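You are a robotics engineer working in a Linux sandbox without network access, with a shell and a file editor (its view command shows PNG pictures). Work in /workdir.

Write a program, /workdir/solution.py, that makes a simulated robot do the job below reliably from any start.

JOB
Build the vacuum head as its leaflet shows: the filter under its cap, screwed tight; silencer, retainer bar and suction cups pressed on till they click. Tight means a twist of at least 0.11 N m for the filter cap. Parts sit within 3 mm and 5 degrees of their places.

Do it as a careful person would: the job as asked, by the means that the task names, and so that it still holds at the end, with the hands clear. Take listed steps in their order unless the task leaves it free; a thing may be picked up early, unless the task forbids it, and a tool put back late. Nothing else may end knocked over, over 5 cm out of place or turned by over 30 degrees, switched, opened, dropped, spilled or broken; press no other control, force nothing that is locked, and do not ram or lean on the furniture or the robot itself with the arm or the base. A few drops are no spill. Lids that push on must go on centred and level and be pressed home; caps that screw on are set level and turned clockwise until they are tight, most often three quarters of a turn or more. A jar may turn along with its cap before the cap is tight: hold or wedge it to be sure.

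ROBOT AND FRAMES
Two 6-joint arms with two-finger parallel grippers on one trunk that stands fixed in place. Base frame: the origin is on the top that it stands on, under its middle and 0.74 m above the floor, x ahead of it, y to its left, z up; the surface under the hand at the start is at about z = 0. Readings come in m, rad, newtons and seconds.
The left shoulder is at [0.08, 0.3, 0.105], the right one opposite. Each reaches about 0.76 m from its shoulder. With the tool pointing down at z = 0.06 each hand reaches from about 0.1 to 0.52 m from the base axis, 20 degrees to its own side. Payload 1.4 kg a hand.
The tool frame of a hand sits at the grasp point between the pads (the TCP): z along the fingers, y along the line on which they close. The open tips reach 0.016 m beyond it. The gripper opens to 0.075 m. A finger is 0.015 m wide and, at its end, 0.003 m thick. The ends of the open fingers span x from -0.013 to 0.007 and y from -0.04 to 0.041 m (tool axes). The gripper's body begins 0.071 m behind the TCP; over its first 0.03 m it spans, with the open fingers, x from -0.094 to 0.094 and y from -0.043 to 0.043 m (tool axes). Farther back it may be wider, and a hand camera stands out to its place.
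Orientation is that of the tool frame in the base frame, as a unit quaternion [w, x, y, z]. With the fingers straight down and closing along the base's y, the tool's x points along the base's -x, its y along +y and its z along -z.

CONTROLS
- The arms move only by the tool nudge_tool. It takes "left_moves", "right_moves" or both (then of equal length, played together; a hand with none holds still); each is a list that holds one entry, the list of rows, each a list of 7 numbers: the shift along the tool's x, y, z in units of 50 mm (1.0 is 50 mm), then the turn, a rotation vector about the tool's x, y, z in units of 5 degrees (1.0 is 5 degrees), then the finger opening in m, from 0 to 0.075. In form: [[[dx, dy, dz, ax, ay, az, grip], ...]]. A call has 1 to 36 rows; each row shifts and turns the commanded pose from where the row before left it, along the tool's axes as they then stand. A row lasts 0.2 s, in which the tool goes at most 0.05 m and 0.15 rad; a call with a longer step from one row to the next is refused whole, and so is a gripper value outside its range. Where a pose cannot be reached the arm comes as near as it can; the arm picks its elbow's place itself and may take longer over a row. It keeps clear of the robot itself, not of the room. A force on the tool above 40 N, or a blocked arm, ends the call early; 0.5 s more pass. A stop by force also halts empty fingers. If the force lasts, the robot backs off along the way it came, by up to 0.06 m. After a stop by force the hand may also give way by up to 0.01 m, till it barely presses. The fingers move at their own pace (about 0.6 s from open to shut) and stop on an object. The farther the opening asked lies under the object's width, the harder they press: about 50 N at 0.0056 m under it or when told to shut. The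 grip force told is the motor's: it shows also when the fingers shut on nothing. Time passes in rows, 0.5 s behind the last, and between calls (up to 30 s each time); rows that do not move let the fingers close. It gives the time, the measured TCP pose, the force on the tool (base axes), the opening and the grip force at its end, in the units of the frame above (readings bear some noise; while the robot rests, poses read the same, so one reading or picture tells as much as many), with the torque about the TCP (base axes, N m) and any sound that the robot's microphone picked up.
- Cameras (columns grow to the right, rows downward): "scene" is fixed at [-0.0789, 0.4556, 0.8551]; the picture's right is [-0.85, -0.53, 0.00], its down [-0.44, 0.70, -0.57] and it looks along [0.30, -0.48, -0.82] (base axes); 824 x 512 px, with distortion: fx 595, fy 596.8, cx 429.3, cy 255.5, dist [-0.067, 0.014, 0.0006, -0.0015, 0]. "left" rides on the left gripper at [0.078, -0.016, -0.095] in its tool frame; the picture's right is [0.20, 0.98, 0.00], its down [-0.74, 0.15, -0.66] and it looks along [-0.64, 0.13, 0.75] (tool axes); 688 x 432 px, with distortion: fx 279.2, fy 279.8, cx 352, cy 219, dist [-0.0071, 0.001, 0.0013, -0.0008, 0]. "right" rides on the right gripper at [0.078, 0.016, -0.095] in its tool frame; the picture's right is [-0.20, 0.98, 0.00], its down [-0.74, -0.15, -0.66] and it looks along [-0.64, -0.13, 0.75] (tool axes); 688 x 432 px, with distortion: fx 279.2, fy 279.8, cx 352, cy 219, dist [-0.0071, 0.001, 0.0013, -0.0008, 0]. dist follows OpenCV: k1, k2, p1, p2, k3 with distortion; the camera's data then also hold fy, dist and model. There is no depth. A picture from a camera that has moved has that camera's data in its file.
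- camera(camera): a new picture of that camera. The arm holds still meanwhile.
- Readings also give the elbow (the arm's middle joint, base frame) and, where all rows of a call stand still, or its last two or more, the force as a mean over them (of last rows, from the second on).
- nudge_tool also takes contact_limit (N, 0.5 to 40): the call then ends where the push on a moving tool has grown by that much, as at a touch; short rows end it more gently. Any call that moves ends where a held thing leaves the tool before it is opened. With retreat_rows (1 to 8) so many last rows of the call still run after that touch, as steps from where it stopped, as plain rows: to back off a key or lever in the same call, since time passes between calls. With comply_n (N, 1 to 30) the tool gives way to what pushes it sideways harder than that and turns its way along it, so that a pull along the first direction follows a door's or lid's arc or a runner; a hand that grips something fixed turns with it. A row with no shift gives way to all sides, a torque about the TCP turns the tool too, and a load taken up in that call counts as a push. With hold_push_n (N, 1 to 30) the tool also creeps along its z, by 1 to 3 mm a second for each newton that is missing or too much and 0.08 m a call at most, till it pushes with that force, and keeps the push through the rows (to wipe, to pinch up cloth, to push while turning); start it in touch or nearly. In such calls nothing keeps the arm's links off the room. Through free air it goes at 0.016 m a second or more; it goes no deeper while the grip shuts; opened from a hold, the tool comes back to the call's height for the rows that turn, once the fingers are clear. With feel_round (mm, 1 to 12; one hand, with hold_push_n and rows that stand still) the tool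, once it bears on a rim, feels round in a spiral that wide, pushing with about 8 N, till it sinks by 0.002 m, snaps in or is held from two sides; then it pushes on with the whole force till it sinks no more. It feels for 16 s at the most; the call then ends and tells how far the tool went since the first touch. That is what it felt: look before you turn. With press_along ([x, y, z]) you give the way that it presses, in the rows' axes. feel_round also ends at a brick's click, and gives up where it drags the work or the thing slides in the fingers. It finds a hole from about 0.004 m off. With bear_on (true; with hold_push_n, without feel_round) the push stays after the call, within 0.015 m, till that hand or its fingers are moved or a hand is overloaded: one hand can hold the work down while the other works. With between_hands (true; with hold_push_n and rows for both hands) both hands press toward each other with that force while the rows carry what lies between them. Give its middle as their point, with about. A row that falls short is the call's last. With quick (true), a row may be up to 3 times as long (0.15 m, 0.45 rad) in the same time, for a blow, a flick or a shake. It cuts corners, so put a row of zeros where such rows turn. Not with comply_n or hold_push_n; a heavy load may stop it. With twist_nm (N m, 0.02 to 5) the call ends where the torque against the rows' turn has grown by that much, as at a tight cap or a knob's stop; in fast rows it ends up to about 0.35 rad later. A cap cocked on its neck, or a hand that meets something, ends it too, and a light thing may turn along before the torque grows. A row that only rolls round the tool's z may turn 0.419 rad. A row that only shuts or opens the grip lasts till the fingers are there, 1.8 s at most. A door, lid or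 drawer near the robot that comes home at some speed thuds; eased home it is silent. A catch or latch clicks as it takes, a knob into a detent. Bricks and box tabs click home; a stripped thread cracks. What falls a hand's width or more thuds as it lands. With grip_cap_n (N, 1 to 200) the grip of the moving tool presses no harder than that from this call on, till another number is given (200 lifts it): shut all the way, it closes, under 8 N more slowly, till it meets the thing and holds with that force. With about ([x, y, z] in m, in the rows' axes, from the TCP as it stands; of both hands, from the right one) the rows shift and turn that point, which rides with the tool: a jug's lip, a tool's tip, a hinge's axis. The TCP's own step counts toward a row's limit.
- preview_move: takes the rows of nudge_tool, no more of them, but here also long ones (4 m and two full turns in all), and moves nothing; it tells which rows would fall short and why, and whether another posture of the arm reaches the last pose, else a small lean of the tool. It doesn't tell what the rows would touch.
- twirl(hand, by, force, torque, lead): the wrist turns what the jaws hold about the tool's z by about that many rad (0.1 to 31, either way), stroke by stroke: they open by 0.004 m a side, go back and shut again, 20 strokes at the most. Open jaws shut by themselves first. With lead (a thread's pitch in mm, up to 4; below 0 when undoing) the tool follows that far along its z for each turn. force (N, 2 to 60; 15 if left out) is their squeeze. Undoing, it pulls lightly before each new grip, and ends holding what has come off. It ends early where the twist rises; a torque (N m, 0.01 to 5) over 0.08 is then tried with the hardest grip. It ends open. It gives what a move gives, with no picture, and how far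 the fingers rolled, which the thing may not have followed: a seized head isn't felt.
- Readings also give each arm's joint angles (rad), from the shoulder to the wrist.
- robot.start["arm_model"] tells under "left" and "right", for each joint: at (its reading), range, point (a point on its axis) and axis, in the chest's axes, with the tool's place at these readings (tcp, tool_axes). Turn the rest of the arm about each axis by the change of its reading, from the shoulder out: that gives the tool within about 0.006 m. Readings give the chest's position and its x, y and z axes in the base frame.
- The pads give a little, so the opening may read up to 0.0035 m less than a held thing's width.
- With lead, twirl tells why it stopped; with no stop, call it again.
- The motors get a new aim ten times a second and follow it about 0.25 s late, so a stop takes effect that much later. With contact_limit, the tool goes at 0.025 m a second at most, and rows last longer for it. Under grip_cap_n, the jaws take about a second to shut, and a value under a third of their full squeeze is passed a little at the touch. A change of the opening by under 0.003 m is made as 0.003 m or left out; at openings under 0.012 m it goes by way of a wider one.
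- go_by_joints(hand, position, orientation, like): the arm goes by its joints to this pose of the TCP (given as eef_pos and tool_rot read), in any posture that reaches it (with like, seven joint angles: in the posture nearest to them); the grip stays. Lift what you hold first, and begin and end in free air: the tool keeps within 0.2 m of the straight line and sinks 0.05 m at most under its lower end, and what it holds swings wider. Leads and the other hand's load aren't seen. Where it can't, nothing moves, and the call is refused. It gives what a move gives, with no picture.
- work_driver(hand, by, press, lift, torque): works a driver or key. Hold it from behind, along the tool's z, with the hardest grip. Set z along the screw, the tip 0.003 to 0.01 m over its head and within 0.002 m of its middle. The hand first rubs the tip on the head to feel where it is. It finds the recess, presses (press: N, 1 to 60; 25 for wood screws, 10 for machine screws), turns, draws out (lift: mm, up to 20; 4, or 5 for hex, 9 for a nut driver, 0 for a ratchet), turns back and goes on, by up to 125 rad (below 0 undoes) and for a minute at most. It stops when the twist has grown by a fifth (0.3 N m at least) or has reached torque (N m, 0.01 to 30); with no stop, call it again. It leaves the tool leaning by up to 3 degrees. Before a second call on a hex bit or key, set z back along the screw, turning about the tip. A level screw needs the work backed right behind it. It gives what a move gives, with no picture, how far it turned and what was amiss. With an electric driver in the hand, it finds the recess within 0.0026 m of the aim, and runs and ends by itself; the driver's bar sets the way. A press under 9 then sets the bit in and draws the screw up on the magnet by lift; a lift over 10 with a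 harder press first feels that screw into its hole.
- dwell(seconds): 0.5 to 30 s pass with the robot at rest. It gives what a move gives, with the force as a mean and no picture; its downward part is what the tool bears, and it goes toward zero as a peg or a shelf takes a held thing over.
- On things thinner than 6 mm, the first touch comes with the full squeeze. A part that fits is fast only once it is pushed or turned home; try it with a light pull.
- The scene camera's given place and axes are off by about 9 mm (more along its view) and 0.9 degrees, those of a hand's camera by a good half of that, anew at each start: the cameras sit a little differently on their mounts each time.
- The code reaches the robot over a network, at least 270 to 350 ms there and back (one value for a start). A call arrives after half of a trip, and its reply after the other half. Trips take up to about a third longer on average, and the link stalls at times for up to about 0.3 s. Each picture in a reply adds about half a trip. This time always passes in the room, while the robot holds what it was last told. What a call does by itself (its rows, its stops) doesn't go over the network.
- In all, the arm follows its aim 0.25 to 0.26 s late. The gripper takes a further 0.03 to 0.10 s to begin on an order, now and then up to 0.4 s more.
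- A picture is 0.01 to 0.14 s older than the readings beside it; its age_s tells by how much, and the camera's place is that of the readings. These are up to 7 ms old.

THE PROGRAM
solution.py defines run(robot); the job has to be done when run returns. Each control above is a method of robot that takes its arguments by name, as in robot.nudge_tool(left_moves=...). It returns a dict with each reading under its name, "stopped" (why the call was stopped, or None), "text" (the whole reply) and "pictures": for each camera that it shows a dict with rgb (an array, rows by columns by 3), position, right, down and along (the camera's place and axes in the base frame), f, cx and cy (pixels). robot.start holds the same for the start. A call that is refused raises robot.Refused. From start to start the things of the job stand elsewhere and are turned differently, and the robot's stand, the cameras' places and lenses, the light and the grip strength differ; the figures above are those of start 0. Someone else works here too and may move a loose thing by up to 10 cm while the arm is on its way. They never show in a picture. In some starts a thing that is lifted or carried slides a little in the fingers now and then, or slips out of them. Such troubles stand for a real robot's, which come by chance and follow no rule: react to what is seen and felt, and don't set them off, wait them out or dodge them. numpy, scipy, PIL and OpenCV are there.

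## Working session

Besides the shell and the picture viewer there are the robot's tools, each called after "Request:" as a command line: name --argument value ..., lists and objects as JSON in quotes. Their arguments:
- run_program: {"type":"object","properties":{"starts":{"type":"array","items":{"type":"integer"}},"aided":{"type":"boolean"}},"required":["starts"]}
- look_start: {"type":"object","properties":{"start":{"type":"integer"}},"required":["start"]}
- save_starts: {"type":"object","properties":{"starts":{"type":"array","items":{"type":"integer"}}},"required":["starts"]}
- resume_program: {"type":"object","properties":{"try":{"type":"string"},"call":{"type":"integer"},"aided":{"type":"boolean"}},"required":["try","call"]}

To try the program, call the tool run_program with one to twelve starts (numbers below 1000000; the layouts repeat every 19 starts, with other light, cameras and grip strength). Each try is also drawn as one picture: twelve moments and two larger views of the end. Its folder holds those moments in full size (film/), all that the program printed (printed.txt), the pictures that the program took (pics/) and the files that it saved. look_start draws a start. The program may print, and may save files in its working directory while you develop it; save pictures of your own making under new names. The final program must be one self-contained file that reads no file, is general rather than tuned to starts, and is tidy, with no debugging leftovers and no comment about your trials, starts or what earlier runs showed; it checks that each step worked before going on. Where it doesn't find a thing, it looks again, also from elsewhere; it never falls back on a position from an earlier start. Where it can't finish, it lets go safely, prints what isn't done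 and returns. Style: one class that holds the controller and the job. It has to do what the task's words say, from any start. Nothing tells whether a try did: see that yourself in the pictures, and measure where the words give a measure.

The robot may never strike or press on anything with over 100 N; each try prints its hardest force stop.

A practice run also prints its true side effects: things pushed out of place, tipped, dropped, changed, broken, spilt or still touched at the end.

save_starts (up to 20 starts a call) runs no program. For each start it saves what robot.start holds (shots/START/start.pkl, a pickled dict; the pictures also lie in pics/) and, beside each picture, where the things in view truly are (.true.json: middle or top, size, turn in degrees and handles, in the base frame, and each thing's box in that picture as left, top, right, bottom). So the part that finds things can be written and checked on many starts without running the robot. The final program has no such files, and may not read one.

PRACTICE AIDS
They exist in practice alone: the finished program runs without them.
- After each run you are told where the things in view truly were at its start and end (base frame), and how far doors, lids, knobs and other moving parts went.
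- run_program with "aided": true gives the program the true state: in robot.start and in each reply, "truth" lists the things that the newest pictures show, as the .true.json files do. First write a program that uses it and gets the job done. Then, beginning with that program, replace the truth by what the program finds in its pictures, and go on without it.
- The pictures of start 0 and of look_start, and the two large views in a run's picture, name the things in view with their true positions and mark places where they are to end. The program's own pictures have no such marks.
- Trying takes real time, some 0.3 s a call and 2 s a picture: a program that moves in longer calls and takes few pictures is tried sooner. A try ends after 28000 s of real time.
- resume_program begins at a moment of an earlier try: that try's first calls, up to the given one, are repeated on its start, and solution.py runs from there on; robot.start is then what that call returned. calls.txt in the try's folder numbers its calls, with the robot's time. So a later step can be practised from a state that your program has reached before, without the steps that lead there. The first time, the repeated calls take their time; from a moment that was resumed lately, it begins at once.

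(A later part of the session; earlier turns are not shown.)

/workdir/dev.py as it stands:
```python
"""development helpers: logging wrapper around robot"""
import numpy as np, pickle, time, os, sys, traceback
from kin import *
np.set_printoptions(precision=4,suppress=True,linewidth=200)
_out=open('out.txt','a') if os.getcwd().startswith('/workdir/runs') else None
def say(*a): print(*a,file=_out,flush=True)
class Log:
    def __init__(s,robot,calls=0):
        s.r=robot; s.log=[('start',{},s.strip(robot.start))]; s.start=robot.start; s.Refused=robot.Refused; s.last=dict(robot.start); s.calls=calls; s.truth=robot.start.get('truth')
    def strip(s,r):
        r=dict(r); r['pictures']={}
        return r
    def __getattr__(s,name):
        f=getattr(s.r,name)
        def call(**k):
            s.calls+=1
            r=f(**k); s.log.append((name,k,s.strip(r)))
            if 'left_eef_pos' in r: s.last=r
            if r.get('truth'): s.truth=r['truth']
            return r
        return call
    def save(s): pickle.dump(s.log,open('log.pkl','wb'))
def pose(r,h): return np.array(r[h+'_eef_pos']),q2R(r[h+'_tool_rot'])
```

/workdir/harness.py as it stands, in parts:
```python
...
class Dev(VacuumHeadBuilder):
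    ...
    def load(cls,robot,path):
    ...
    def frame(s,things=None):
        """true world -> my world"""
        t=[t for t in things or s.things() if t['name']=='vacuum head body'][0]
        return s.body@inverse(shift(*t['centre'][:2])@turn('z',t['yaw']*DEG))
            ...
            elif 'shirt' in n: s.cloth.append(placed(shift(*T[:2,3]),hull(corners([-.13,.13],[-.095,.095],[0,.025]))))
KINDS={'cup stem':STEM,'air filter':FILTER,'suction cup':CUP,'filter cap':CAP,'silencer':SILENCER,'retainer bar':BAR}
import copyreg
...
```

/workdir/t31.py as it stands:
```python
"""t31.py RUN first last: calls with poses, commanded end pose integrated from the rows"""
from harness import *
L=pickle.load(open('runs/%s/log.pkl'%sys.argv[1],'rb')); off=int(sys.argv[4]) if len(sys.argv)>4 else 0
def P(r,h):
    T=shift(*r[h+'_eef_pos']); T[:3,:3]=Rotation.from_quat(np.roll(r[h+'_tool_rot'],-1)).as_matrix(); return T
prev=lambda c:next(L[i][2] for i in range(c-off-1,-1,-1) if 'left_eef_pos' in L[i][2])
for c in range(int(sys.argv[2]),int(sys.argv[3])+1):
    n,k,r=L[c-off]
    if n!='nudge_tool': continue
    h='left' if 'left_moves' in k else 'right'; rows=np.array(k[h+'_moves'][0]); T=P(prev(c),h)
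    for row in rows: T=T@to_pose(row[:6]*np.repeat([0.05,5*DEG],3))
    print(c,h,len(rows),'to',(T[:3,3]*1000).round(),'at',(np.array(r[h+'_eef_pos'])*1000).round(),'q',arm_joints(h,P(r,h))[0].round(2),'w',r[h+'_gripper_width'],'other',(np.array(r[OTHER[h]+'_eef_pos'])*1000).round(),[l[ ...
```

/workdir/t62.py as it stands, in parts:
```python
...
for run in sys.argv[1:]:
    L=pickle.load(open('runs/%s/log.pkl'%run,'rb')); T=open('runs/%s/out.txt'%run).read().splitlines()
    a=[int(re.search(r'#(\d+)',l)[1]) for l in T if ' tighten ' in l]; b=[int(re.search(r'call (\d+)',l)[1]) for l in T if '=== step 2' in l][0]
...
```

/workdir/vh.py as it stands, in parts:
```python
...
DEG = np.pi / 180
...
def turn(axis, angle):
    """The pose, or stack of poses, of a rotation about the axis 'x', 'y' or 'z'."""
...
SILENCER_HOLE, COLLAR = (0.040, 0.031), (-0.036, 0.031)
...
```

```bash
cd /workdir; cat src/q_align.py src/r_carry.py
```

```text
    # ------------------------------------------------------------ lining up

    def assembly_outline(self, eye):
        """The edges of the body and of all that is mounted on it."""
        mounted = [moved_outline(part.kind.outline, part.pose) for part in self.parts if part.mounted]
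        return stacked(outline(eye) for outline in [body_outline, *mounted])

    def anchor(self, view):
        """Takes a view's camera pose from the body or else from the whole assembly; gives the last fit tried."""
        cores = [solid + [0, 0, 0, 0.0012] for solid in self.screens()]
        cores += [placed(self.body, core) for core in BODY_CORES]
        targets = [(self.body_view(view), body_outline),
                   (changed(view, blockers=view.hands + cores), self.assembly_outline)]
        searches = ([0.0015] * 3 + [0.005] * 3, (5, 3, 2, 2)), ([0.002] * 3 + [0.008] * 3, (14, 9, 5, 3, 2, 2))
        for (seen, outline), (spread, reaches) in product(targets, searches):
            fit = fit_outline([seen], outline, self.body, spread, reaches)
            view.anchored = fit.quality > (0.6 if outline is body_outline else 0.55) and fit.count > 30
            if view.anchored:
                view.fix = inverse(view.tool) @ self.body @ inverse(fit.pose) @ view.tool
                self.locate(view)
                break
        return fit

    def anchored_views(self, hands):
        """New pictures by the hands, anchored where possible; notices if the body is not where it was."""
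        views = [self.photograph(hand) for hand in hands]
        fits = [self.anchor(view) for view in views]
        shifts = [np.linalg.norm(view.fix[:3, 3]) for view in views if view.anchored]
        missing = not shifts and any(fit.count > 60 for fit in fits)
        self.outdated |= missing or min(shifts, default=0.0) > 0.005
        require(not missing, "the body does not show where it was")
        return views

    def watch(self, hand, part, keep_off):
        """Takes a hand to where it sees a part and the body from beside the other hand, clear of that one's poses."""
        point, other, mount = self.part_pose(part)[:3, 3], OTHER[hand], self.mount[hand]
        heading, pitch, roll, distance, right, down = self.random.uniform(
            [0, -0.3, -2, 0.11, -0.8, -0.6], [2 * np.pi, 1.2, 2, 0.35, 0.8, 0.45], (12000, 6)).T
        aims = apply(mount, distance[:, None] * unit(np.c_[right, down, np.ones(len(down))]))
        poses = hand_pose(point, heading, pitch) @ turn("z", roll) @ shift(*-aims.T)
        fingers = hand_shape(hand, round(self.opening(hand) / MM)).solids[:5]
        poses = poses[(self.slack(hand, poses) > 0.04) & ~hidden(aims, mount[:3, 3], fingers)]
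        poses = poses[self.clearance(hand, poses, self.opening(hand), self.obstacles(),
                                     other=self.other_balls(hand, keep_off)) > 0.016]
        sights = (poses @ mount)[:, :3, 3] - point
        merits = (0.1 + np.abs(unit(sights) @ self.tool(other)[:3, 1])) / np.linalg.norm(sights, axis=1)
        hands = [placed(self.tool(other), solid) for solid in hand_shape(other, round(self.opening(other) / MM)).solids]
        solids = self.part_view(Record(hands=hands), part).blockers
        spots = np.vstack([point + corners([-0.005, 0.005], [-0.005, 0.005], [0, 0.006]),
                           apply(self.body, box_edge(*BLOCK, TOP + 0.001, 0.02)[0])])

        def merit(k):
            camera = poses[k] @ mount
            local = apply(inverse(camera), spots)
            shown = np.all(np.abs(local[:, :2]) < [1.15, 0.72] * local[:, 2:], 1) & ~hidden(
                spots, camera[:3, 3], solids + [placed(poses[k], solid) for solid in fingers])
            return merits[k] * shown[:8].mean() * (0.1 + min(shown[8:].mean(), 0.6))

        order = sorted(np.argsort(-merits)[:300], key=merit, reverse=True)
        return any(self.travel(hand, poses[order[rank]]) for rank in (0, 1, 3, 7, 15, 31) if rank < len(order))

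    def fit_held(self, part, views, wobble):
        """Finds how a part lies in the fingers; the first view is that of the hand that holds it."""
        tool, shaded = views[0].tool, [self.part_view(view, part) for view in views]
        spread = [0.003, 0.0006, 0.003, 0.01, 0.06, 0.01]
        fit = fit_part(shaded, part.kind, tool @ part.pose, tool, spread, wobble)
        if fit.quality < 0.7:
            slips = [tool @ shift(x, 0, z) @ turn("y", angle * DEG) @ part.pose
                     for x, z, angle in product((-0.005, 0, 0.005), (-0.004, 0, 0.006), (-20, 0, 20))]
            fits = [fit_part(shaded, part.kind, pose, tool, spread, wobble, (8, 5, 3, 2)) for pose in slips]
            rival = max(fits, key=lambda other: other.quality * other.count)
            if rival.quality * rival.count > 1.15 * fit.quality * fit.count:
                fit = fit_part(shaded, part.kind, rival.pose, tool, spread, wobble)
        if fit.quality > 0.4:
            part.pose = inverse(tool) @ fit.pose
        return fit.quality > 0.4

    def line_up(self, part, goal, depth, hands):
        """Brings a held part to a pose, depth above its seat, till the pictures show it there; gives its pose."""
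        hand, spots = part.hand, part.kind.balls[:, :3]
        for moves in range(6):
            views = self.anchored_views(hands)
            self.check_hold(hand)
            require(self.fit_held(part, views, wobbles(views)), "it does not show in the fingers")
            now = views[0].tool @ part.pose
            wanted = shift(*goal[:3, 3] - now[:3, 3]) @ righted(now, UP)
            if not part.kind.round:
                wanted = min(goal @ part.kind.turns, key=lambda pose: -pose[:3, 0] @ now[:3, 0])
            miss = apply(wanted, spots) - apply(now, spots)
            allowed = 0.0004 + 0.0001 * moves + 0.02 * spots[:, 2]
            if moves == 5 or (np.linalg.norm(miss[:, :2], axis=1) < allowed).all() and abs(miss[:, 2].mean()) < 0.003:
                return now
            tool = wanted @ inverse(now) @ self.tool(hand)
            lowering = shift(z=np.array([0, -depth]))
            gaps = self.clearance(hand, lowering @ wanted @ inverse(part.pose), self.opening(hand), self.obstacles(),
                                  other=self.other_balls(hand))
            require(gaps.min() > -self.leeway and self.slack(hand, lowering @ tool).min() > -0.02
                    and angle_between(now[:3, 2], UP) < 12 * DEG, "it has shifted in the fingers")
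            self.follow(hand, [shift(z=0.005) @ tool], 0.01, rest=0, ending=self.swing_in(hand, shift(z=0.005) @ tool)
                        + list(self.as_read(hand, shift(z=np.array([0.0025, 0, 0])) @ tool)))

    # ------------------------------------------------------------ picking and carrying

    def go(self, hand, goal, onward=()):
        """Travels to a pose, with the other hand out of the way if need be, and checks the load."""
        other = OTHER[hand]
        arrived = self.travel(hand, goal, onward)
        if not arrived and not self.reading["stopped"] and not self.held[other] and self.park(other):
            arrived = self.travel(hand, goal, onward)
        if not arrived and not self.reading["stopped"]:
            self.barred[hand].append(goal)
        self.check_hold(hand)
        require(arrived, "the way is blocked")

    def check_hold(self, hand):
        part = self.held[hand]
        if part and self.reading["stopped"]:
            self.set_grip(hand, 0.0)
        if part and self.opening(hand) < 0.004:
            self.held[hand] = None
            self.forget(part)
            require(False, "it slipped out of the fingers")

    def take(self, hand, part, tool, grasp, width):
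        """Feels its way to a pose and takes over a part that it has in that grasp there; else backs off."""
        opening = self.grip[hand]
        self.slide(hand, tool @ shift(z=-0.02), 0.02, rest=0)
        stopped = self.slide(hand, tool, 0.006, contact_limit=7)
        if not stopped or np.linalg.norm((self.felt_tool(hand) - tool)[:3, 3]) < 0.003:
            self.set_grip(hand, 0.0, part.kind.squeeze)
            if 0.45 * width < self.opening(hand) < width + (0.0015 if part.hand else 0.006):
                part.hand, part.pose, part.width = hand, inverse(grasp), width
                self.held[hand] = part
                return True
        self.back_off(hand, opening)
        return False

    def back_off(self, hand, opening):
        """Opens the fingers and draws them back along their length."""
        self.set_grip(hand, opening)
        self.held[hand] = None
        self.slide(hand, self.tool(hand) @ shift(z=-STAND_OFF), rest=0)

    def pick(self, part, hand, grasp, width, room):
        self.park(OTHER[hand])
        self.set_grip(hand, width + room)
        self.go(hand, part.pose @ grasp @ shift(z=-STAND_OFF), [part.pose @ grasp])
        fit = fit_part([self.part_view(self.photograph(hand), part)], part.kind, part.pose, np.eye(4),
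                       [0.003, 0.003, 0.001, 0.02, 0.02, 0.05], 0.0001)
        if fit.quality > 0.6:
            part.pose = fit.pose
        if fit.quality < 0.4 or not self.take(hand, part, part.pose @ grasp, grasp, width):
            self.blanks.append(middle_of(part.kind, part.pose))
            self.forget(part)
            require(False, "it is no longer there" if fit.quality < 0.4 else "the fingers did not get hold of it")
        self.slide(hand, shift(z=0.03) @ self.tool(hand), 0.01)
        self.check_hold(hand)

    def hand_over(self, part, step):
        giver, taker = part.hand, OTHER[part.hand]
        self.park(taker)
        for _, (place, grasp, width) in zip(range(4), self.handover_choices(part, step)):
            self.go(giver, place)
            self.set_grip(taker, width + PICK_ROOM)
            tool = self.part_pose(part) @ grasp
            if self.travel(taker, tool @ shift(z=-STAND_OFF), [tool]):
                break
        else:
            require(False, "there is no way to hand it over")
        views, expected = [self.photograph(giver), self.photograph(taker)], self.part_pose(part)
        self.check_hold(giver)
        require(self.fit_held(part, views, 0.0007), "it does not show in the fingers")
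        pose = views[0].tool @ part.pose
        fit = fit_part([self.part_view(views[1], part)], part.kind, pose, pose, [0.0012] * 3 + [0.01] * 3, 0.0001)
        pose = fit.pose if fit.quality > 0.4 else pose
        require(np.linalg.norm((pose @ grasp - expected @ grasp)[:3, 3]) < 0.006, "it has slid in the fingers")
        require(self.take(taker, part, pose @ grasp, grasp, width), "the other hand did not get hold of it")
        self.back_off(giver, self.opening(giver) + PICK_ROOM)
        self.check_hold(taker)

    def set_down(self, part):
        """Lowers a held part onto a free spot of the table, in as steady an attitude as it can, and lets go."""
        hand, bench, count = part.hand, self.obstacles(), 3000
        self.park(OTHER[hand])
        spots = np.c_[self.random.uniform([0.18, -0.4], [0.4, 0.4], (count, 2)), np.full(count, 0.004)]
        points = np.c_[spots, np.zeros(count)][:, None]
        room = np.minimum(solid_gap(points, bench.solids[1:]), ball_gap(points, bench.balls)) - part.kind.radius
        tools = (shift(*spots.T) @ turn("z", self.random.uniform(-np.pi, np.pi, count))
                 @ turn("y", np.pi + self.random.uniform(-0.5, 0.5, count)))
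        load = move_balls(tools, self.load_balls(hand))
        lowest = np.minimum((load[..., 2] - load[..., 3]).min(1), tools[:, 2, 3] - FINGERTIP - 0.003)
        tools = shift(z=-lowest) @ tools
        upright = np.abs((tools @ part.pose)[:, 2, 2])
        scores = (np.minimum(room, 0.05) / 0.03 - np.minimum(np.arccos(upright), np.arcsin(upright) + 0.1)
                  - 2 * np.linalg.norm(spots[:, :2] - [0.3, self.tool(hand)[1, 3]], axis=1))
        scores[self.slack(hand, np.array([tools, shift(z=0.05) @ tools])).min(0) < 0.03] = -np.inf
        for k in np.argsort(-scores)[:40]:
            if (np.isfinite(scores[k]) and self.clearance(hand, tools[[k]], part.width + PICK_ROOM, bench)[0] > 0.002
                    and self.travel(hand, shift(z=0.05) @ tools[k], tools[[k]])):
                self.slide(hand, tools[k], 0.006, contact_limit=4)
                self.back_off(hand, self.opening(hand) + PICK_ROOM)
                return self.forget(part)
            self.check_hold(hand)
        require(False, "there is nowhere to put it down")

    def make_room(self, part):
        """Takes a loose neighbour that is in the way of a part to a free spot."""
        neighbours = [other for other in self.parts if other is not part and not other.mounted
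                      and np.linalg.norm(other.pose[:3, 3] - part.pose[:3, 3]) < 0.12]
        for other in sorted(neighbours, key=lambda other: np.linalg.norm(other.pose[:3, 3] - part.pose[:3, 3])):
            choice = self.choose_pick([other])
            if choice:
                self.pick(*choice)
                return self.set_down(other)
        self.outdated = True
        require(False, "no hand can get at it")

    def fetch(self, step):
        """Gets a part for the step into a hand that can seat it; gives the part and the tool's pose at the seat."""
        for _ in range(6):
            part = self.in_hand
            if part and part.kind is step.kind:
                tools, scores = self.seating_scores(part.hand, part, step, self.present_grasp(part))
                if np.isfinite(scores.max()):
                    return part, tools[scores.argmax(), 0]
                self.hand_over(part, step)
            elif part:
                self.set_down(part)
            else:
                parts = self.loose_parts(step.kind)
                choice = self.choose_pick(parts, step)
                if choice:
                    self.pick(*choice)
                else:
                    self.make_room(parts[0])
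        require(False, "no hand can bring it to its place")
```

```bash
cd /workdir; python3 t31.py 034_start202 668 700 | cut -c1-260; python3 t34.py 034_start202 'suction cup' | awk 'NR>1' | grep -E '^(66|67|68|69|70|75|76)' | cut -c1-220 | head -30; cat t34.py
```

```text
669 right 1 to [ 218. -449.   43.] at [ 219. -449.   44.] q [-0.71 -0.13  2.25  1.08 -0.2  -1.71] w 0.0323 other [217. 417. 168.] []
670 right 5 to [ 221. -444.   25.] at [ 221. -444.   22.] q [-0.68 -0.1   2.32  0.98 -0.2  -1.69] w 0.0323 other [217. 417. 168.] []
671 right 2 to [ 221. -444.   22.] at [ 221. -444.   23.] q [-0.68 -0.1   2.32  0.99 -0.2  -1.69] w 0.0148 other [217. 417. 168.] []
672 right 4 to [ 221. -444.   53.] at [ 220. -445.   52.] q [-0.69 -0.14  2.23  1.11 -0.2  -1.69] w 0.0146 other [217. 417. 168.] []
674 right 19 to [ 219. -123.  138.] at [ 221. -126.  138.] q [ 0.85 -0.18  1.92  1.28  0.27  1.16] w 0.0098 other [217. 417. 168.] ['stopped in row 16 (right hand): the held thing left the tool; the commanded pose is now the measured one']
675 right 2 to [ 221. -126.  138.] at [ 221. -126.  138.] q [ 0.85 -0.18  1.92  1.28  0.27  1.16] w 0.0078 other [217. 417. 168.] []
677 right 6 to [ 220. -123.  138.] at [ 221. -122.  138.] q [ 0.86 -0.17  1.91  1.28  0.27  1.16] w 0.0078 other [217. 417. 168.] []
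678 left 2 to [217. 417. 168.] at [217. 417. 168.] q [ 0.63 -0.24  1.85  1.38  0.04  0.19] w 0.075 other [ 221. -122.  138.] []
680 left 23 to [249.   0.  92.] at [249.  -0.  91.] q [-0.85 -0.27  2.54 -0.12  0.49  0.58] w 0.075 other [ 221. -122.  138.] []
684 left 23 to [218. 417. 168.] at [218. 417. 168.] q [ 0.63 -0.24  1.85  1.38  0.04  0.19] w 0.075 other [ 221. -122.  138.] []
686 right 6 to [ 221. -123.  138.] at [ 221. -123.  138.] q [ 0.86 -0.17  1.91  1.28  0.27  1.16] w 0.0078 other [218. 417. 168.] []
687 left 2 to [218. 417. 168.] at [218. 417. 168.] q [ 0.63 -0.24  1.85  1.38  0.04  0.19] w 0.075 other [ 221. -123.  138.] []
689 left 18 to [259.   6. 125.] at [257.   6. 123.] q [-0.6   0.33  1.69  1.01  0.97  0.22] w 0.075 other [ 221. -123.  138.] []
693 left 18 to [218. 417. 166.] at [219. 418. 168.] q [ 0.63 -0.24  1.85  1.38  0.04  0.19] w 0.075 other [ 221. -123.  138.] []
695 right 11 to [ 384. -165.   73.] at [ 383. -166.   73.] q [0.4  0.28 1.69 1.06 0.25 1.13] w 0.0078 other [219. 418. 168.] []
696 right 10 to [ 383. -165.   23.] at [ 384. -164.   23.] q [0.41 0.33 1.83 0.87 0.25 1.13] w 0.0078 other [219. 418. 168.] []
697 right 2 to [ 384. -164.   23.] at [ 384. -164.   22.] q [0.41 0.33 1.83 0.87 0.25 1.13] w 0.0197 other [219. 418. 168.] []
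698 right 4 to [ 377. -158.   61.] at [ 375. -158.   61.] q [0.43 0.27 1.75 1.02 0.25 1.15] w 0.0197 other [219. 418. 168.] []
700 right 15 to [ 218. -420.  169.] at [ 219. -419.  169.] q [-0.6  -0.24  1.85  1.38  0.02 -0.15] w 0.0197 other [219. 418. 168.] []
"""t34.py RUN name: truth track of a thing over the calls"""
from harness import *
L=pickle.load(open('runs/%s/log.pkl'%sys.argv[1],'rb')); last=None
for c,(n,k,r) in enumerate(L):
    ts=[(tuple(np.round(np.array(t['centre'])*1000).astype(int).tolist()),t.get('tilt')) for t in r.get('truth') or [] if t['name']==sys.argv[2]]
    if ts and (last is None or np.abs(np.subtract(ts[0][0],last)).max()>3): print(c,ts,end='; '); last=ts[0][0]
```

```bash
cd /workdir; awk '/=== step 1 /,/=== step 2/' runs/034_start196/out.txt | grep -B4 -E '^ +-> ' | grep -E 'lag|->' | cut -c1-110 | head -70
```

```text
      #208 lag [-0.3  1.6  0.6] z 116.2 F [ 0.1 -0.1 -0.1] Tz -0.04 w 0.0324
      #209 lag [ 0.2  1.4 -0.1] z 112.5 F [-0.3 -0.3  0.2] Tz 0.02 w 0.0324
      #210 lag [-0.3  0.7  1.4] z 111.0 F [ 0.1  0.6 -0. ] Tz -0.01 w 0.0324
      #211 lag [-0.6  0.9  3.5] z 110.1 F [ 0.2 -0.4 12.8] Tz 0.0 w 0.0324
      -> 0.0069
      #230 lag [-1.2 -1.   0.9] z 115.9 F [ 0.2 -0.1  0.3] Tz -0.01 w 0.0324
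      #231 lag [-0.8 -0.6  0.4] z 112.3 F [ 0.3 -0.   0.6] Tz -0.01 w 0.0324
      #232 lag [-0.5  0.2  1.7] z 110.7 F [ 0.4 -0.8  4.1] Tz 0.01 w 0.0324
      #233 lag [-0.9  0.4  4.1] z 110.0 F [ 0.4 -0.9 12.4] Tz -0.01 w 0.0324
      -> 0.0066
      #249 lag [ 0.5 -0.7  2.1] z 115.5 F [ 0.4 -0.1  0.1] Tz -0.01 w 0.0324
      #250 lag [-0.7 -0.   2.2] z 112.6 F [ 0.7 -0.5  0.2] Tz -0.02 w 0.0324
      #251 lag [-0.7 -0.6  3. ] z 110.4 F [0.4 0.4 3.2] Tz -0.03 w 0.0324
      #252 lag [-1.3 -0.4  5.4] z 109.7 F [ 0.6  0.4 13. ] Tz 0.0 w 0.0324
      -> 0.0066
      #274 lag [-1.6 -0.3  1.8] z 116.1 F [ 0.9 -0.6  0.1] Tz 0.02 w 0.0324
      #275 lag [-1.  -0.3  2.6] z 114.0 F [ 0.3 -0.1 -0.3] Tz -0.01 w 0.0324
      #276 lag [-1.1 -0.2  2.6] z 111.0 F [0.1 0.2 0.2] Tz 0.0 w 0.0324
      #277 lag [-1.1 -0.2  4.7] z 110.1 F [-0.4  0.2 10. ] Tz 0.02 w 0.0324
      -> 0.0067
      #287 lag [-1.4 -0.6  2.1] z 117.0 F [ 0.5 -0.4  0.3] Tz 0.01 w 0.0324
      #288 lag [-1.  -0.9  2.5] z 114.5 F [ 0.2  0.  -0.1] Tz -0.02 w 0.0324
      #289 lag [-1.5 -0.2  1.7] z 110.7 F [ 1.3 -0.6  1.4] Tz 0.01 w 0.0324
      #290 lag [-1.5  0.   4.4] z 110.3 F [-0.1  0.1  8.7] Tz 0.02 w 0.0324
      -> 0.0074
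      #308 lag [-1.1 -0.4  2.3] z 118.9 F [ 0.1 -0.8  0.3] Tz -0.02 w 0.0324
      #309 lag [-0.9 -0.1  2.2] z 115.8 F [ 0.1 -0.3  0.1] Tz 0.02 w 0.0324
      #310 lag [-0.9 -0.8  2.6] z 113.2 F [0.1 0.2 0.2] Tz 0.0 w 0.0324
      #311 lag [-1.3 -0.5  2.9] z 110.5 F [ 0.4 -0.6  5.7] Tz 0.0 w 0.0324
      -> 0.0073
      #333 lag [-0.6 -1.   2. ] z 115.9 F [ 0.  -0.1  0.5] Tz -0.01 w 0.0324
      #334 lag [-1.2 -1.3  1.4] z 112.3 F [-0.3  0.2 -0.6] Tz -0.01 w 0.0324
      #335 lag [-1.5 -1.5  2.4] z 110.3 F [ 0.6 -0.4  3.6] Tz 0.0 w 0.0324
      #336 lag [-2.  -1.4  5. ] z 109.9 F [ 0.6  0.6 12.4] Tz -0.01 w 0.0324
      -> 0.0066
      #358 lag [-2.2  0.7  0.2] z 115.3 F [ 0.8 -1.1  0.2] Tz -0.02 w 0.0324
      #359 lag [-1.7 -0.1  0.9] z 113.0 F [0.5 0.3 0. ] Tz 0.01 w 0.0324
      #360 lag [-1.3  0.   1.6] z 110.7 F [0.3 0.3 0. ] Tz -0.02 w 0.0324
      #361 lag [-1.2  0.2  4.1] z 110.2 F [-0.  -0.3  9.7] Tz -0.02 w 0.0324
      -> 0.0069
      #379 lag [-1.3  0.5 -0. ] z 120.0 F [ 0.8 -0.1  0. ] Tz 0.02 w 0.0324
      #380 lag [-1.6  0.6  1. ] z 118.0 F [ 0.7 -0.3  0.1] Tz -0.01 w 0.0324
      #381 lag [-1.9  0.9  0. ] z 114.0 F [ 1.2 -0.3  0.2] Tz -0.01 w 0.0324
      #382 lag [-2.5  1.4  1.8] z 112.8 F [ 0.7 -0.4  7. ] Tz -0.01 w 0.0324
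      -> 0.0069
      #407 lag [-0.9  1.5  1.7] z 118.7 F [ 0.5 -0.3  0. ] Tz 0.03 w 0.0324
      #408 lag [-1.   1.8  1.4] z 115.4 F [ 0.7 -1.   0.2] Tz -0.02 w 0.0324
      #409 lag [-0.9  1.4  2.1] z 113.1 F [ 0.2 -0.3  5.1] Tz 0.01 w 0.0324
      #410 lag [-1.1  1.4  4.6] z 112.6 F [-0.6 -0.2 11.6] Tz -0.01 w 0.0324
      -> 0.0067
      #426 lag [-0.4  0.8 -0.6] z 117.7 F [-0.1 -0.   0.3] Tz 0.01 w 0.0324
      #427 lag [-1.3  1.4  0.4] z 115.7 F [ 0.5 -0.4  0.4] Tz 0.02 w 0.0324
      #428 lag [-1.3  1.1  0.9] z 113.2 F [ 0.9 -0.9  4.5] Tz 0.0 w 0.0324
      #429 lag [-1.1  1.3  3.4] z 112.7 F [ 0.5 -0.7 11.7] Tz 0.0 w 0.0324
      -> 0.0068
      #454 lag [-1.3  0.9  1.1] z 118.6 F [ 0.5 -0.5  0.1] Tz 0.01 w 0.0324
      #455 lag [-1.2  0.4  1.2] z 115.7 F [ 0.4 -0.2  0.3] Tz 0.01 w 0.0324
      #456 lag [-1.5  1.   2.1] z 113.6 F [ 0.7 -0.4  1.5] Tz 0.03 w 0.0324
      #457 lag [-1.7  1.3  3.9] z 112.5 F [ 0.1 -0.4 10. ] Tz -0.03 w 0.0324
      -> 0.0065
      #478 lag [-0.4  0.9 -0.3] z 114.9 F [ 0.4 -0.4  0.2] Tz -0.03 w 0.0324
      #479 lag [-0.8  0.2 -1. ] z 111.2 F [ 0.5 -0.3  0.4] Tz 0.05 w 0.0324
      #480 lag [-1.1 -0.2 -1.1] z 108.1 F [ 0.7 -0.6  0.4] Tz 0.02 w 0.0324
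      #481 lag [-0.4 -0.8 -0.3] z 105.9 F [1.  0.2 3.2] Tz -0.02 w 0.0327
      -> -0.0002
```

```bash
cd /workdir; cat > t63.py <<'EOF'
"""t63.py RUN..: cap lowering: true offset from the collar at the start and near the end, change of lag"""
from harness import *
import re
for run in sys.argv[1:]:
    L=pickle.load(open('runs/%s/log.pkl'%run,'rb')); T=open('runs/%s/out.txt'%run).read()
    T=T[T.find('=== step 1 '):T.find('=== step 2 ')].splitlines(); print(run)
    for i,l in enumerate(T):
        if ' lower ' not in l: continue
        rows=[]; j=i+1
        while '->' not in T[j]:
            m=re.search(r'#(\d+) lag \[(.*?)\]',T[j]); j+=1
            if m: rows.append((int(m[1]),np.array(m[2].split(),float)))
        def rel(c):
            tr=L[c-1][2].get('truth') or []
            b=[t for t in tr if t['name']=='vacuum head body']; k=[t for t in tr if t['name']=='filter cap']
            if not b or not k: return None
            return (np.subtract(k[0]['centre'],b[0]['centre'])*1000)[:2]-(turn('z',b[0]['yaw']*DEG)[:2,:2]@np.array(COLLAR)*1000),k[0]['centre'][2]*1000,k[0]['tilt']
        s=lambda r:'%s z%.0f t%d'%(r[0].round(1),r[1],r[2]) if r else '-'
        k=min(len(rows)-1,8)
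        print('  ',s(rel(rows[0][0])),'|',s(rel(rows[k][0])),'|',s(rel(rows[-1][0])),'lag',rows[0][1],rows[k][1],T[j].strip())
EOF
python3 t63.py $(ls runs | grep -E '^03[24]')
```

```text
032_start0
   [-0.4 -0.6] z125 t0 | [-0.4  0.4] z100 t0 | [ 0.6 -0.6] z90 t0 lag [-0.   0.   1.3] [0.2 0.3 1. ] -> -0.0000
032_start1
   [ 0.2 -0.1] z123 t1 | [ 0.2 -0.1] z99 t1 | [ 0.2 -0.1] z90 t0 lag [ 0.3  0.2 -0.3] [-0.6  0.5  0.5] -> -0.0006
032_start14
   [-0.2 -0.3] z123 t1 | [-0.2 -0.3] z98 t1 | [-0.2 -0.3] z90 t0 lag [-1.   0.4  2.7] [-0.4  0.3  2.1] -> -0.0001
032_start15
   [-0.8 -0.1] z123 t1 | [0.2 0.9] z100 t1 | [ 0.2 -0.1] z91 t1 lag [-0.   0.2  1. ] [0.2 0.3 2.2] -> 0.0010
032_start18
   [-0.5  1.4] z123 t1 | [1.5 1.4] z100 t1 | [0.5 1.4] z98 t1 lag [ 0.7  1.  -0.2] [1.1 1.  1.5] -> 0.0070
   [-0.5  1.4] z123 t1 | [0.5 1.4] z99 t1 | [0.5 1.4] z98 t1 lag [ 0.6  0.8 -1.3] [0.9 0.1 1.1] -> 0.0069
   [-0.5  0.4] z124 t1 | [-0.5  1.4] z99 t1 | [-0.5  1.4] z99 t1 lag [ 0.8 -0.1 -0.1] [1.1 0.9 1.2] -> 0.0072
   [0.5 1.4] z121 t1 | [0.5 1.4] z99 t1 | [0.5 1.4] z99 t1 lag [ 0.4  0.1 -0.6] [-0.   0.9  1.4] -> 0.0067
   [-0.5  0.4] z122 t1 | [ 0.5 -0.6] z100 t1 | [ 0.5 -0.6] z90 t0 lag [-1.   0.4 -0.9] [0.4 0.2 0.8] -> -0.0002
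032_start3
   [0.  1.2] z123 t0 | [0.  1.2] z100 t0 | [-1.   1.2] z98 t1 lag [-0.8  0.   0.9] [-0.8  0.7  1. ] -> 0.0070
   [0.  1.2] z123 t1 | [0.  1.2] z101 t1 | [0.  1.2] z98 t1 lag [ 0.  -0.1  1.2] [0.6 0.7 2.7] -> 0.0074
   [0.  0.2] z124 t1 | [-1.   1.2] z100 t1 | [0.  1.2] z98 t1 lag [ 0.4 -0.3  1.3] [ 0.2 -0.   1.2] -> 0.0070
   [1.  1.2] z124 t1 | [0.  2.2] z100 t1 | [0.  3.2] z98 t2 lag [-0.1  0.6  1.1] [ 0.7 -0.2  1.3] -> 0.0072
   [-1.   0.2] z124 t1 | [-1.   1.2] z100 t1 | [-1.   1.2] z98 t1 lag [-0.  -0.4  1.2] [ 1.7 -0.1  1.8] -> 0.0070
   [1.  0.2] z121 t1 | [1.  1.2] z98 t0 | [0.  0.2] z90 t0 lag [0.8 0.  0.3] [0.6 0.2 1.3] -> -0.0009
032_start4
   [-0.5  0.4] z125 t1 | [-0.5  0.4] z100 t1 | [0.5 1.4] z98 t1 lag [-1.3  0.7  1.4] [0.5 0.5 2.1] -> 0.0070
   [-1.5 -0.6] z123 t2 | [-1.5  0.4] z99 t2 | [-0.5  0.4] z98 t3 lag [-0.1 -0.3  0.5] [1.5 1.2 1.6] -> 0.0073
   [-0.5 -0.6] z125 t1 | [-0.5  0.4] z100 t1 | [0.5 1.4] z98 t2 lag [ 0.5 -1.1 -0.6] [ 1.9 -0.2  0.3] -> 0.0070
   [-0.5  0.4] z124 t2 | [0.5 1.4] z100 t2 | [0.5 1.4] z98 t2 lag [1.  0.8 0.2] [1.4 1.6 1.6] -> 0.0071
   [-2.5  0.4] z123 t2 | [-2.5  0.4] z99 t2 | [-2.5  0.4] z98 t2 lag [ 0.1  0.5 -0.4] [0.3 0.1 0.4] -> 0.0066
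   [ 0.5 -0.6] z125 t1 | [-0.5 -0.6] z100 t1 | [-0.5 -0.6] z90 t0 lag [ 0.1  1.2 -0.1] [ 0.9  0.9 -1.4] -> -0.0009
032_start5
   [-0.1 -0. ] z125 t1 | [-0.1  1. ] z101 t1 | [-0.1 -0. ] z92 t1 lag [ 0.1 -0.1  1.7] [-0.7  0.6  0.3] -> -0.0010
032_start7
   [ 0.4 -0.6] z124 t1 | [ 1.4 -0.6] z101 t1 | [ 0.4 -0.6] z90 t0 lag [0.7 0.2 1.6] [0.2 1.3 1.4] -> -0.0003
034_start192
   [-0.1  0.3] z122 t0 | [0.9 1.3] z99 t1 | [0.9 1.3] z98 t1 lag [ 0.1  0.1 -0.5] [0.5 1.  1.8] -> 0.0076
   [-0.1  0.3] z125 t0 | [-0.1  1.3] z102 t0 | [-0.1  0.3] z90 t0 lag [0.8 0.2 1.2] [-0.2  1.1  1.9] -> -0.0000
034_start196
   [ 0.1 -0.7] z123 t1 | [ 0.1 -0.7] z100 t1 | [ 0.1 -0.7] z98 t1 lag [ 0.3  0.9 -0.4] [-0.3  0.7  1.4] -> 0.0069
   [-0.9 -0.7] z123 t1 | [ 0.1 -0.7] z99 t1 | [ 0.1 -0.7] z98 t1 lag [-0.4 -0.1  0.5] [-0.5  0.2  1.7] -> 0.0066
   [ 0.1 -1.7] z122 t1 | [ 1.1 -0.7] z99 t1 | [ 1.1 -0.7] z97 t1 lag [-0.1 -0.4  2. ] [-0.7 -0.6  3. ] -> 0.0066
   [ 0.1 -0.7] z124 t1 | [-0.9  0.3] z101 t1 | [-0.9  0.3] z98 t1 lag [-0.2 -1.5  1.2] [-1.1 -0.2  2.6] -> 0.0067
   [-0.9 -0.7] z124 t1 | [-1.9 -0.7] z101 t1 | [-1.9  0.3] z98 t1 lag [-0.6  0.3  2.6] [-1.5 -0.2  1.7] -> 0.0074
   [ 0.1 -0.7] z123 t1 | [ 1.1 -1.7] z100 t1 | [ 1.1 -1.7] z100 t1 lag [-0.9  0.2  1.1] [-1.3 -0.5  2.9] -> 0.0073
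   [0.1 0.3] z122 t1 | [0.1 0.3] z99 t1 | [0.1 0.3] z98 t1 lag [-0.4 -0.9  0.5] [-1.5 -1.5  2.4] -> 0.0066
   [-0.9 -1.7] z124 t1 | [-0.9 -0.7] z100 t1 | [-0.9 -0.7] z98 t1 lag [-0.4  0.5  0.8] [-1.3  0.   1.6] -> 0.0069
   [1.1 0.3] z123 t2 | [1.1 1.3] z98 t1 | [1.1 1.3] z98 t1 lag [-1.   1.2  1.4] [-2.5  1.4  1.8] -> 0.0069
   [-1.9  1.3] z122 t0 | [-2.9  2.3] z99 t0 | [-2.9  1.3] z98 t0 lag [-0.6  1.4  1.5] [-0.9  1.4  2.1] -> 0.0067
   [ 1.1 -1.7] z123 t1 | [ 1.1 -0.7] z100 t1 | [ 1.1 -0.7] z98 t1 lag [-1.6  1.2  0.6] [-1.3  1.1  0.9] -> 0.0068
   [0.1 0.3] z124 t0 | [0.1 0.3] z100 t0 | [-0.9  0.3] z97 t0 lag [-0.7  0.7  0.3] [-1.5  1.   2.1] -> 0.0065
   [-0.9  0.3] z125 t2 | [-0.9  1.3] z99 t2 | [0.1 0.3] z92 t3 lag [-0.8 -0.5  1.6] [-0.8  0.2 -1. ] -> -0.0002
034_start198
   [ 0.4 -0.1] z124 t1 | [-0.6  0.9] z101 t1 | [1.4 0.9] z98 t0 lag [-0.5  0.9 -0.6] [-0.2  2.7 -0.3] -> 0.0065
   [-0.6 -1.1] z123 t1 | [-1.6  0.9] z100 t1 | [-0.6 -0.1] z98 t1 lag [-1.2  0.8  1.3] [-1.2  1.6  1.6] -> 0.0065
   [-0.6 -2.1] z123 t1 | [ 0.4 -0.1] z98 t1 | [ 0.4 -0.1] z90 t0 lag [-1.3  1.7 -0.5] [-0.9  1.9  0.7] -> -0.0004
034_start199
   [0.7 0.7] z123 t0 | [-0.3  0.7] z99 t0 | [-0.3  0.7] z98 t0 lag [-0.5  1.   0.7] [-1.4  1.2  2. ] -> 0.0070
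   [-0.3  0.7] z122 t1 | [-0.3  1.7] z99 t1 | [-0.3  1.7] z98 t0 lag [-0.4  0.4  0.5] [0.4 0.7 3. ] -> 0.0070
   [-0.3 -0.3] z124 t1 | [-0.3 -0.3] z99 t0 | [ 0.7 -0.3] z90 t0 lag [ 0.2 -0.8  0.5] [ 0.1 -0.7  0.5] -> 0.0001
034_start200
   [-0.3 -0.6] z123 t0 | [-0.3 -0.6] z99 t0 | [-0.3  0.4] z90 t0 lag [-0.3  0.3  0.6] [-0.6  0.4  0.7] -> 0.0020
034_start201
   [ 0.4 -0.4] z124 t1 | [0.4 0.6] z100 t1 | [0.4 0.6] z97 t1 lag [-0.1  0.4 -0. ] [0.1 0.7 1.1] -> 0.0064
   [-0.6 -0.4] z123 t1 | [ 0.4 -0.4] z98 t1 | [0.4 0.6] z92 t1 lag [-1.   0.1 -0.6] [-1.6  0.4 -0.4] -> 0.0003
034_start202
   [1. 0.] z122 t0 | [-0.  1.] z99 t0 | [1. 2.] z98 t0 lag [ 0.2  0.2 -0.2] [0.4 1.2 1.1] -> 0.0067
   [-1.  1.] z122 t0 | [-0.  1.] z98 t0 | [1. 3.] z98 t1 lag [ 0.5  0.4 -1.1] [1.6 2.5 1.1] -> 0.0068
   [-0.  0.] z123 t1 | [1. 1.] z99 t1 | [-0.  0.] z97 t1 lag [-0.2  1.   0.8] [-0.7  0.9  1.7] -> 0.0064
   [1. 0.] z122 t0 | [-1.  0.] z98 t0 | [-1.  0.] z92 t0 lag [ 1.6 -0.3  0.5] [-1.5 -0.4  0.6] -> -0.0003
034_start203
   [ 0.4 -0.3] z123 t1 | [ 0.4 -0.3] z99 t1 | [ 0.4 -1.3] z98 t1 lag [-0.4  0.4  1.4] [0.6 0.2 2.6] -> 0.0072
   [ 0.4 -0.3] z122 t1 | [ 1.4 -0.3] z98 t1 | [ 0.4 -0.3] z90 t0 lag [0.2 1.2 0.5] [0.6 0.  3.3] -> -0.0000
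034_start206
   [-0.4  0.1] z123 t1 | [-0.4  1.1] z99 t1 | [0.6 0.1] z90 t0 lag [0.3 0.8 1.1] [-0.2  0.6  1.5] -> 0.0000
034_start207
   [-0.7 -0.2] z123 t1 | [-0.7 -0.2] z99 t1 | [-0.7  0.8] z98 t1 lag [-0.  -0.4 -0.1] [-0.2 -0.   1.6] -> 0.0073
   [ 0.3 -0.2] z123 t1 | [-0.7  0.8] z99 t1 | [-0.7  0.8] z98 t1 lag [ 0.4 -0.1  1.5] [ 0.3 -0.   1.8] -> 0.0089
   [-0.7 -0.2] z123 t1 | [-0.7 -0.2] z100 t1 | [-0.7 -0.2] z98 t1 lag [ 0.1 -0.6  0. ] [-0.4 -0.8  1.1] -> 0.0074
   [ 0.3 -0.2] z123 t1 | [-0.7  0.8] z99 t1 | [-0.7  0.8] z98 t1 lag [-0.5 -0.6  1.5] [ 0.2 -0.8  2.8] -> 0.0072
   [-1.7 -0.2] z123 t1 | [-2.7 -0.2] z98 t1 | [-1.7  0.8] z98 t1 lag [-0.  -0.8 -0.8] [ 0.3 -0.4  1.7] -> 0.0073
   [ 0.3 -0.2] z121 t1 | [-0.7 -0.2] z97 t1 | [-0.7 -0.2] z92 t1 lag [-0.1 -0.6  2.2] [ 0.1 -0.7  1.6] -> -0.0001
```

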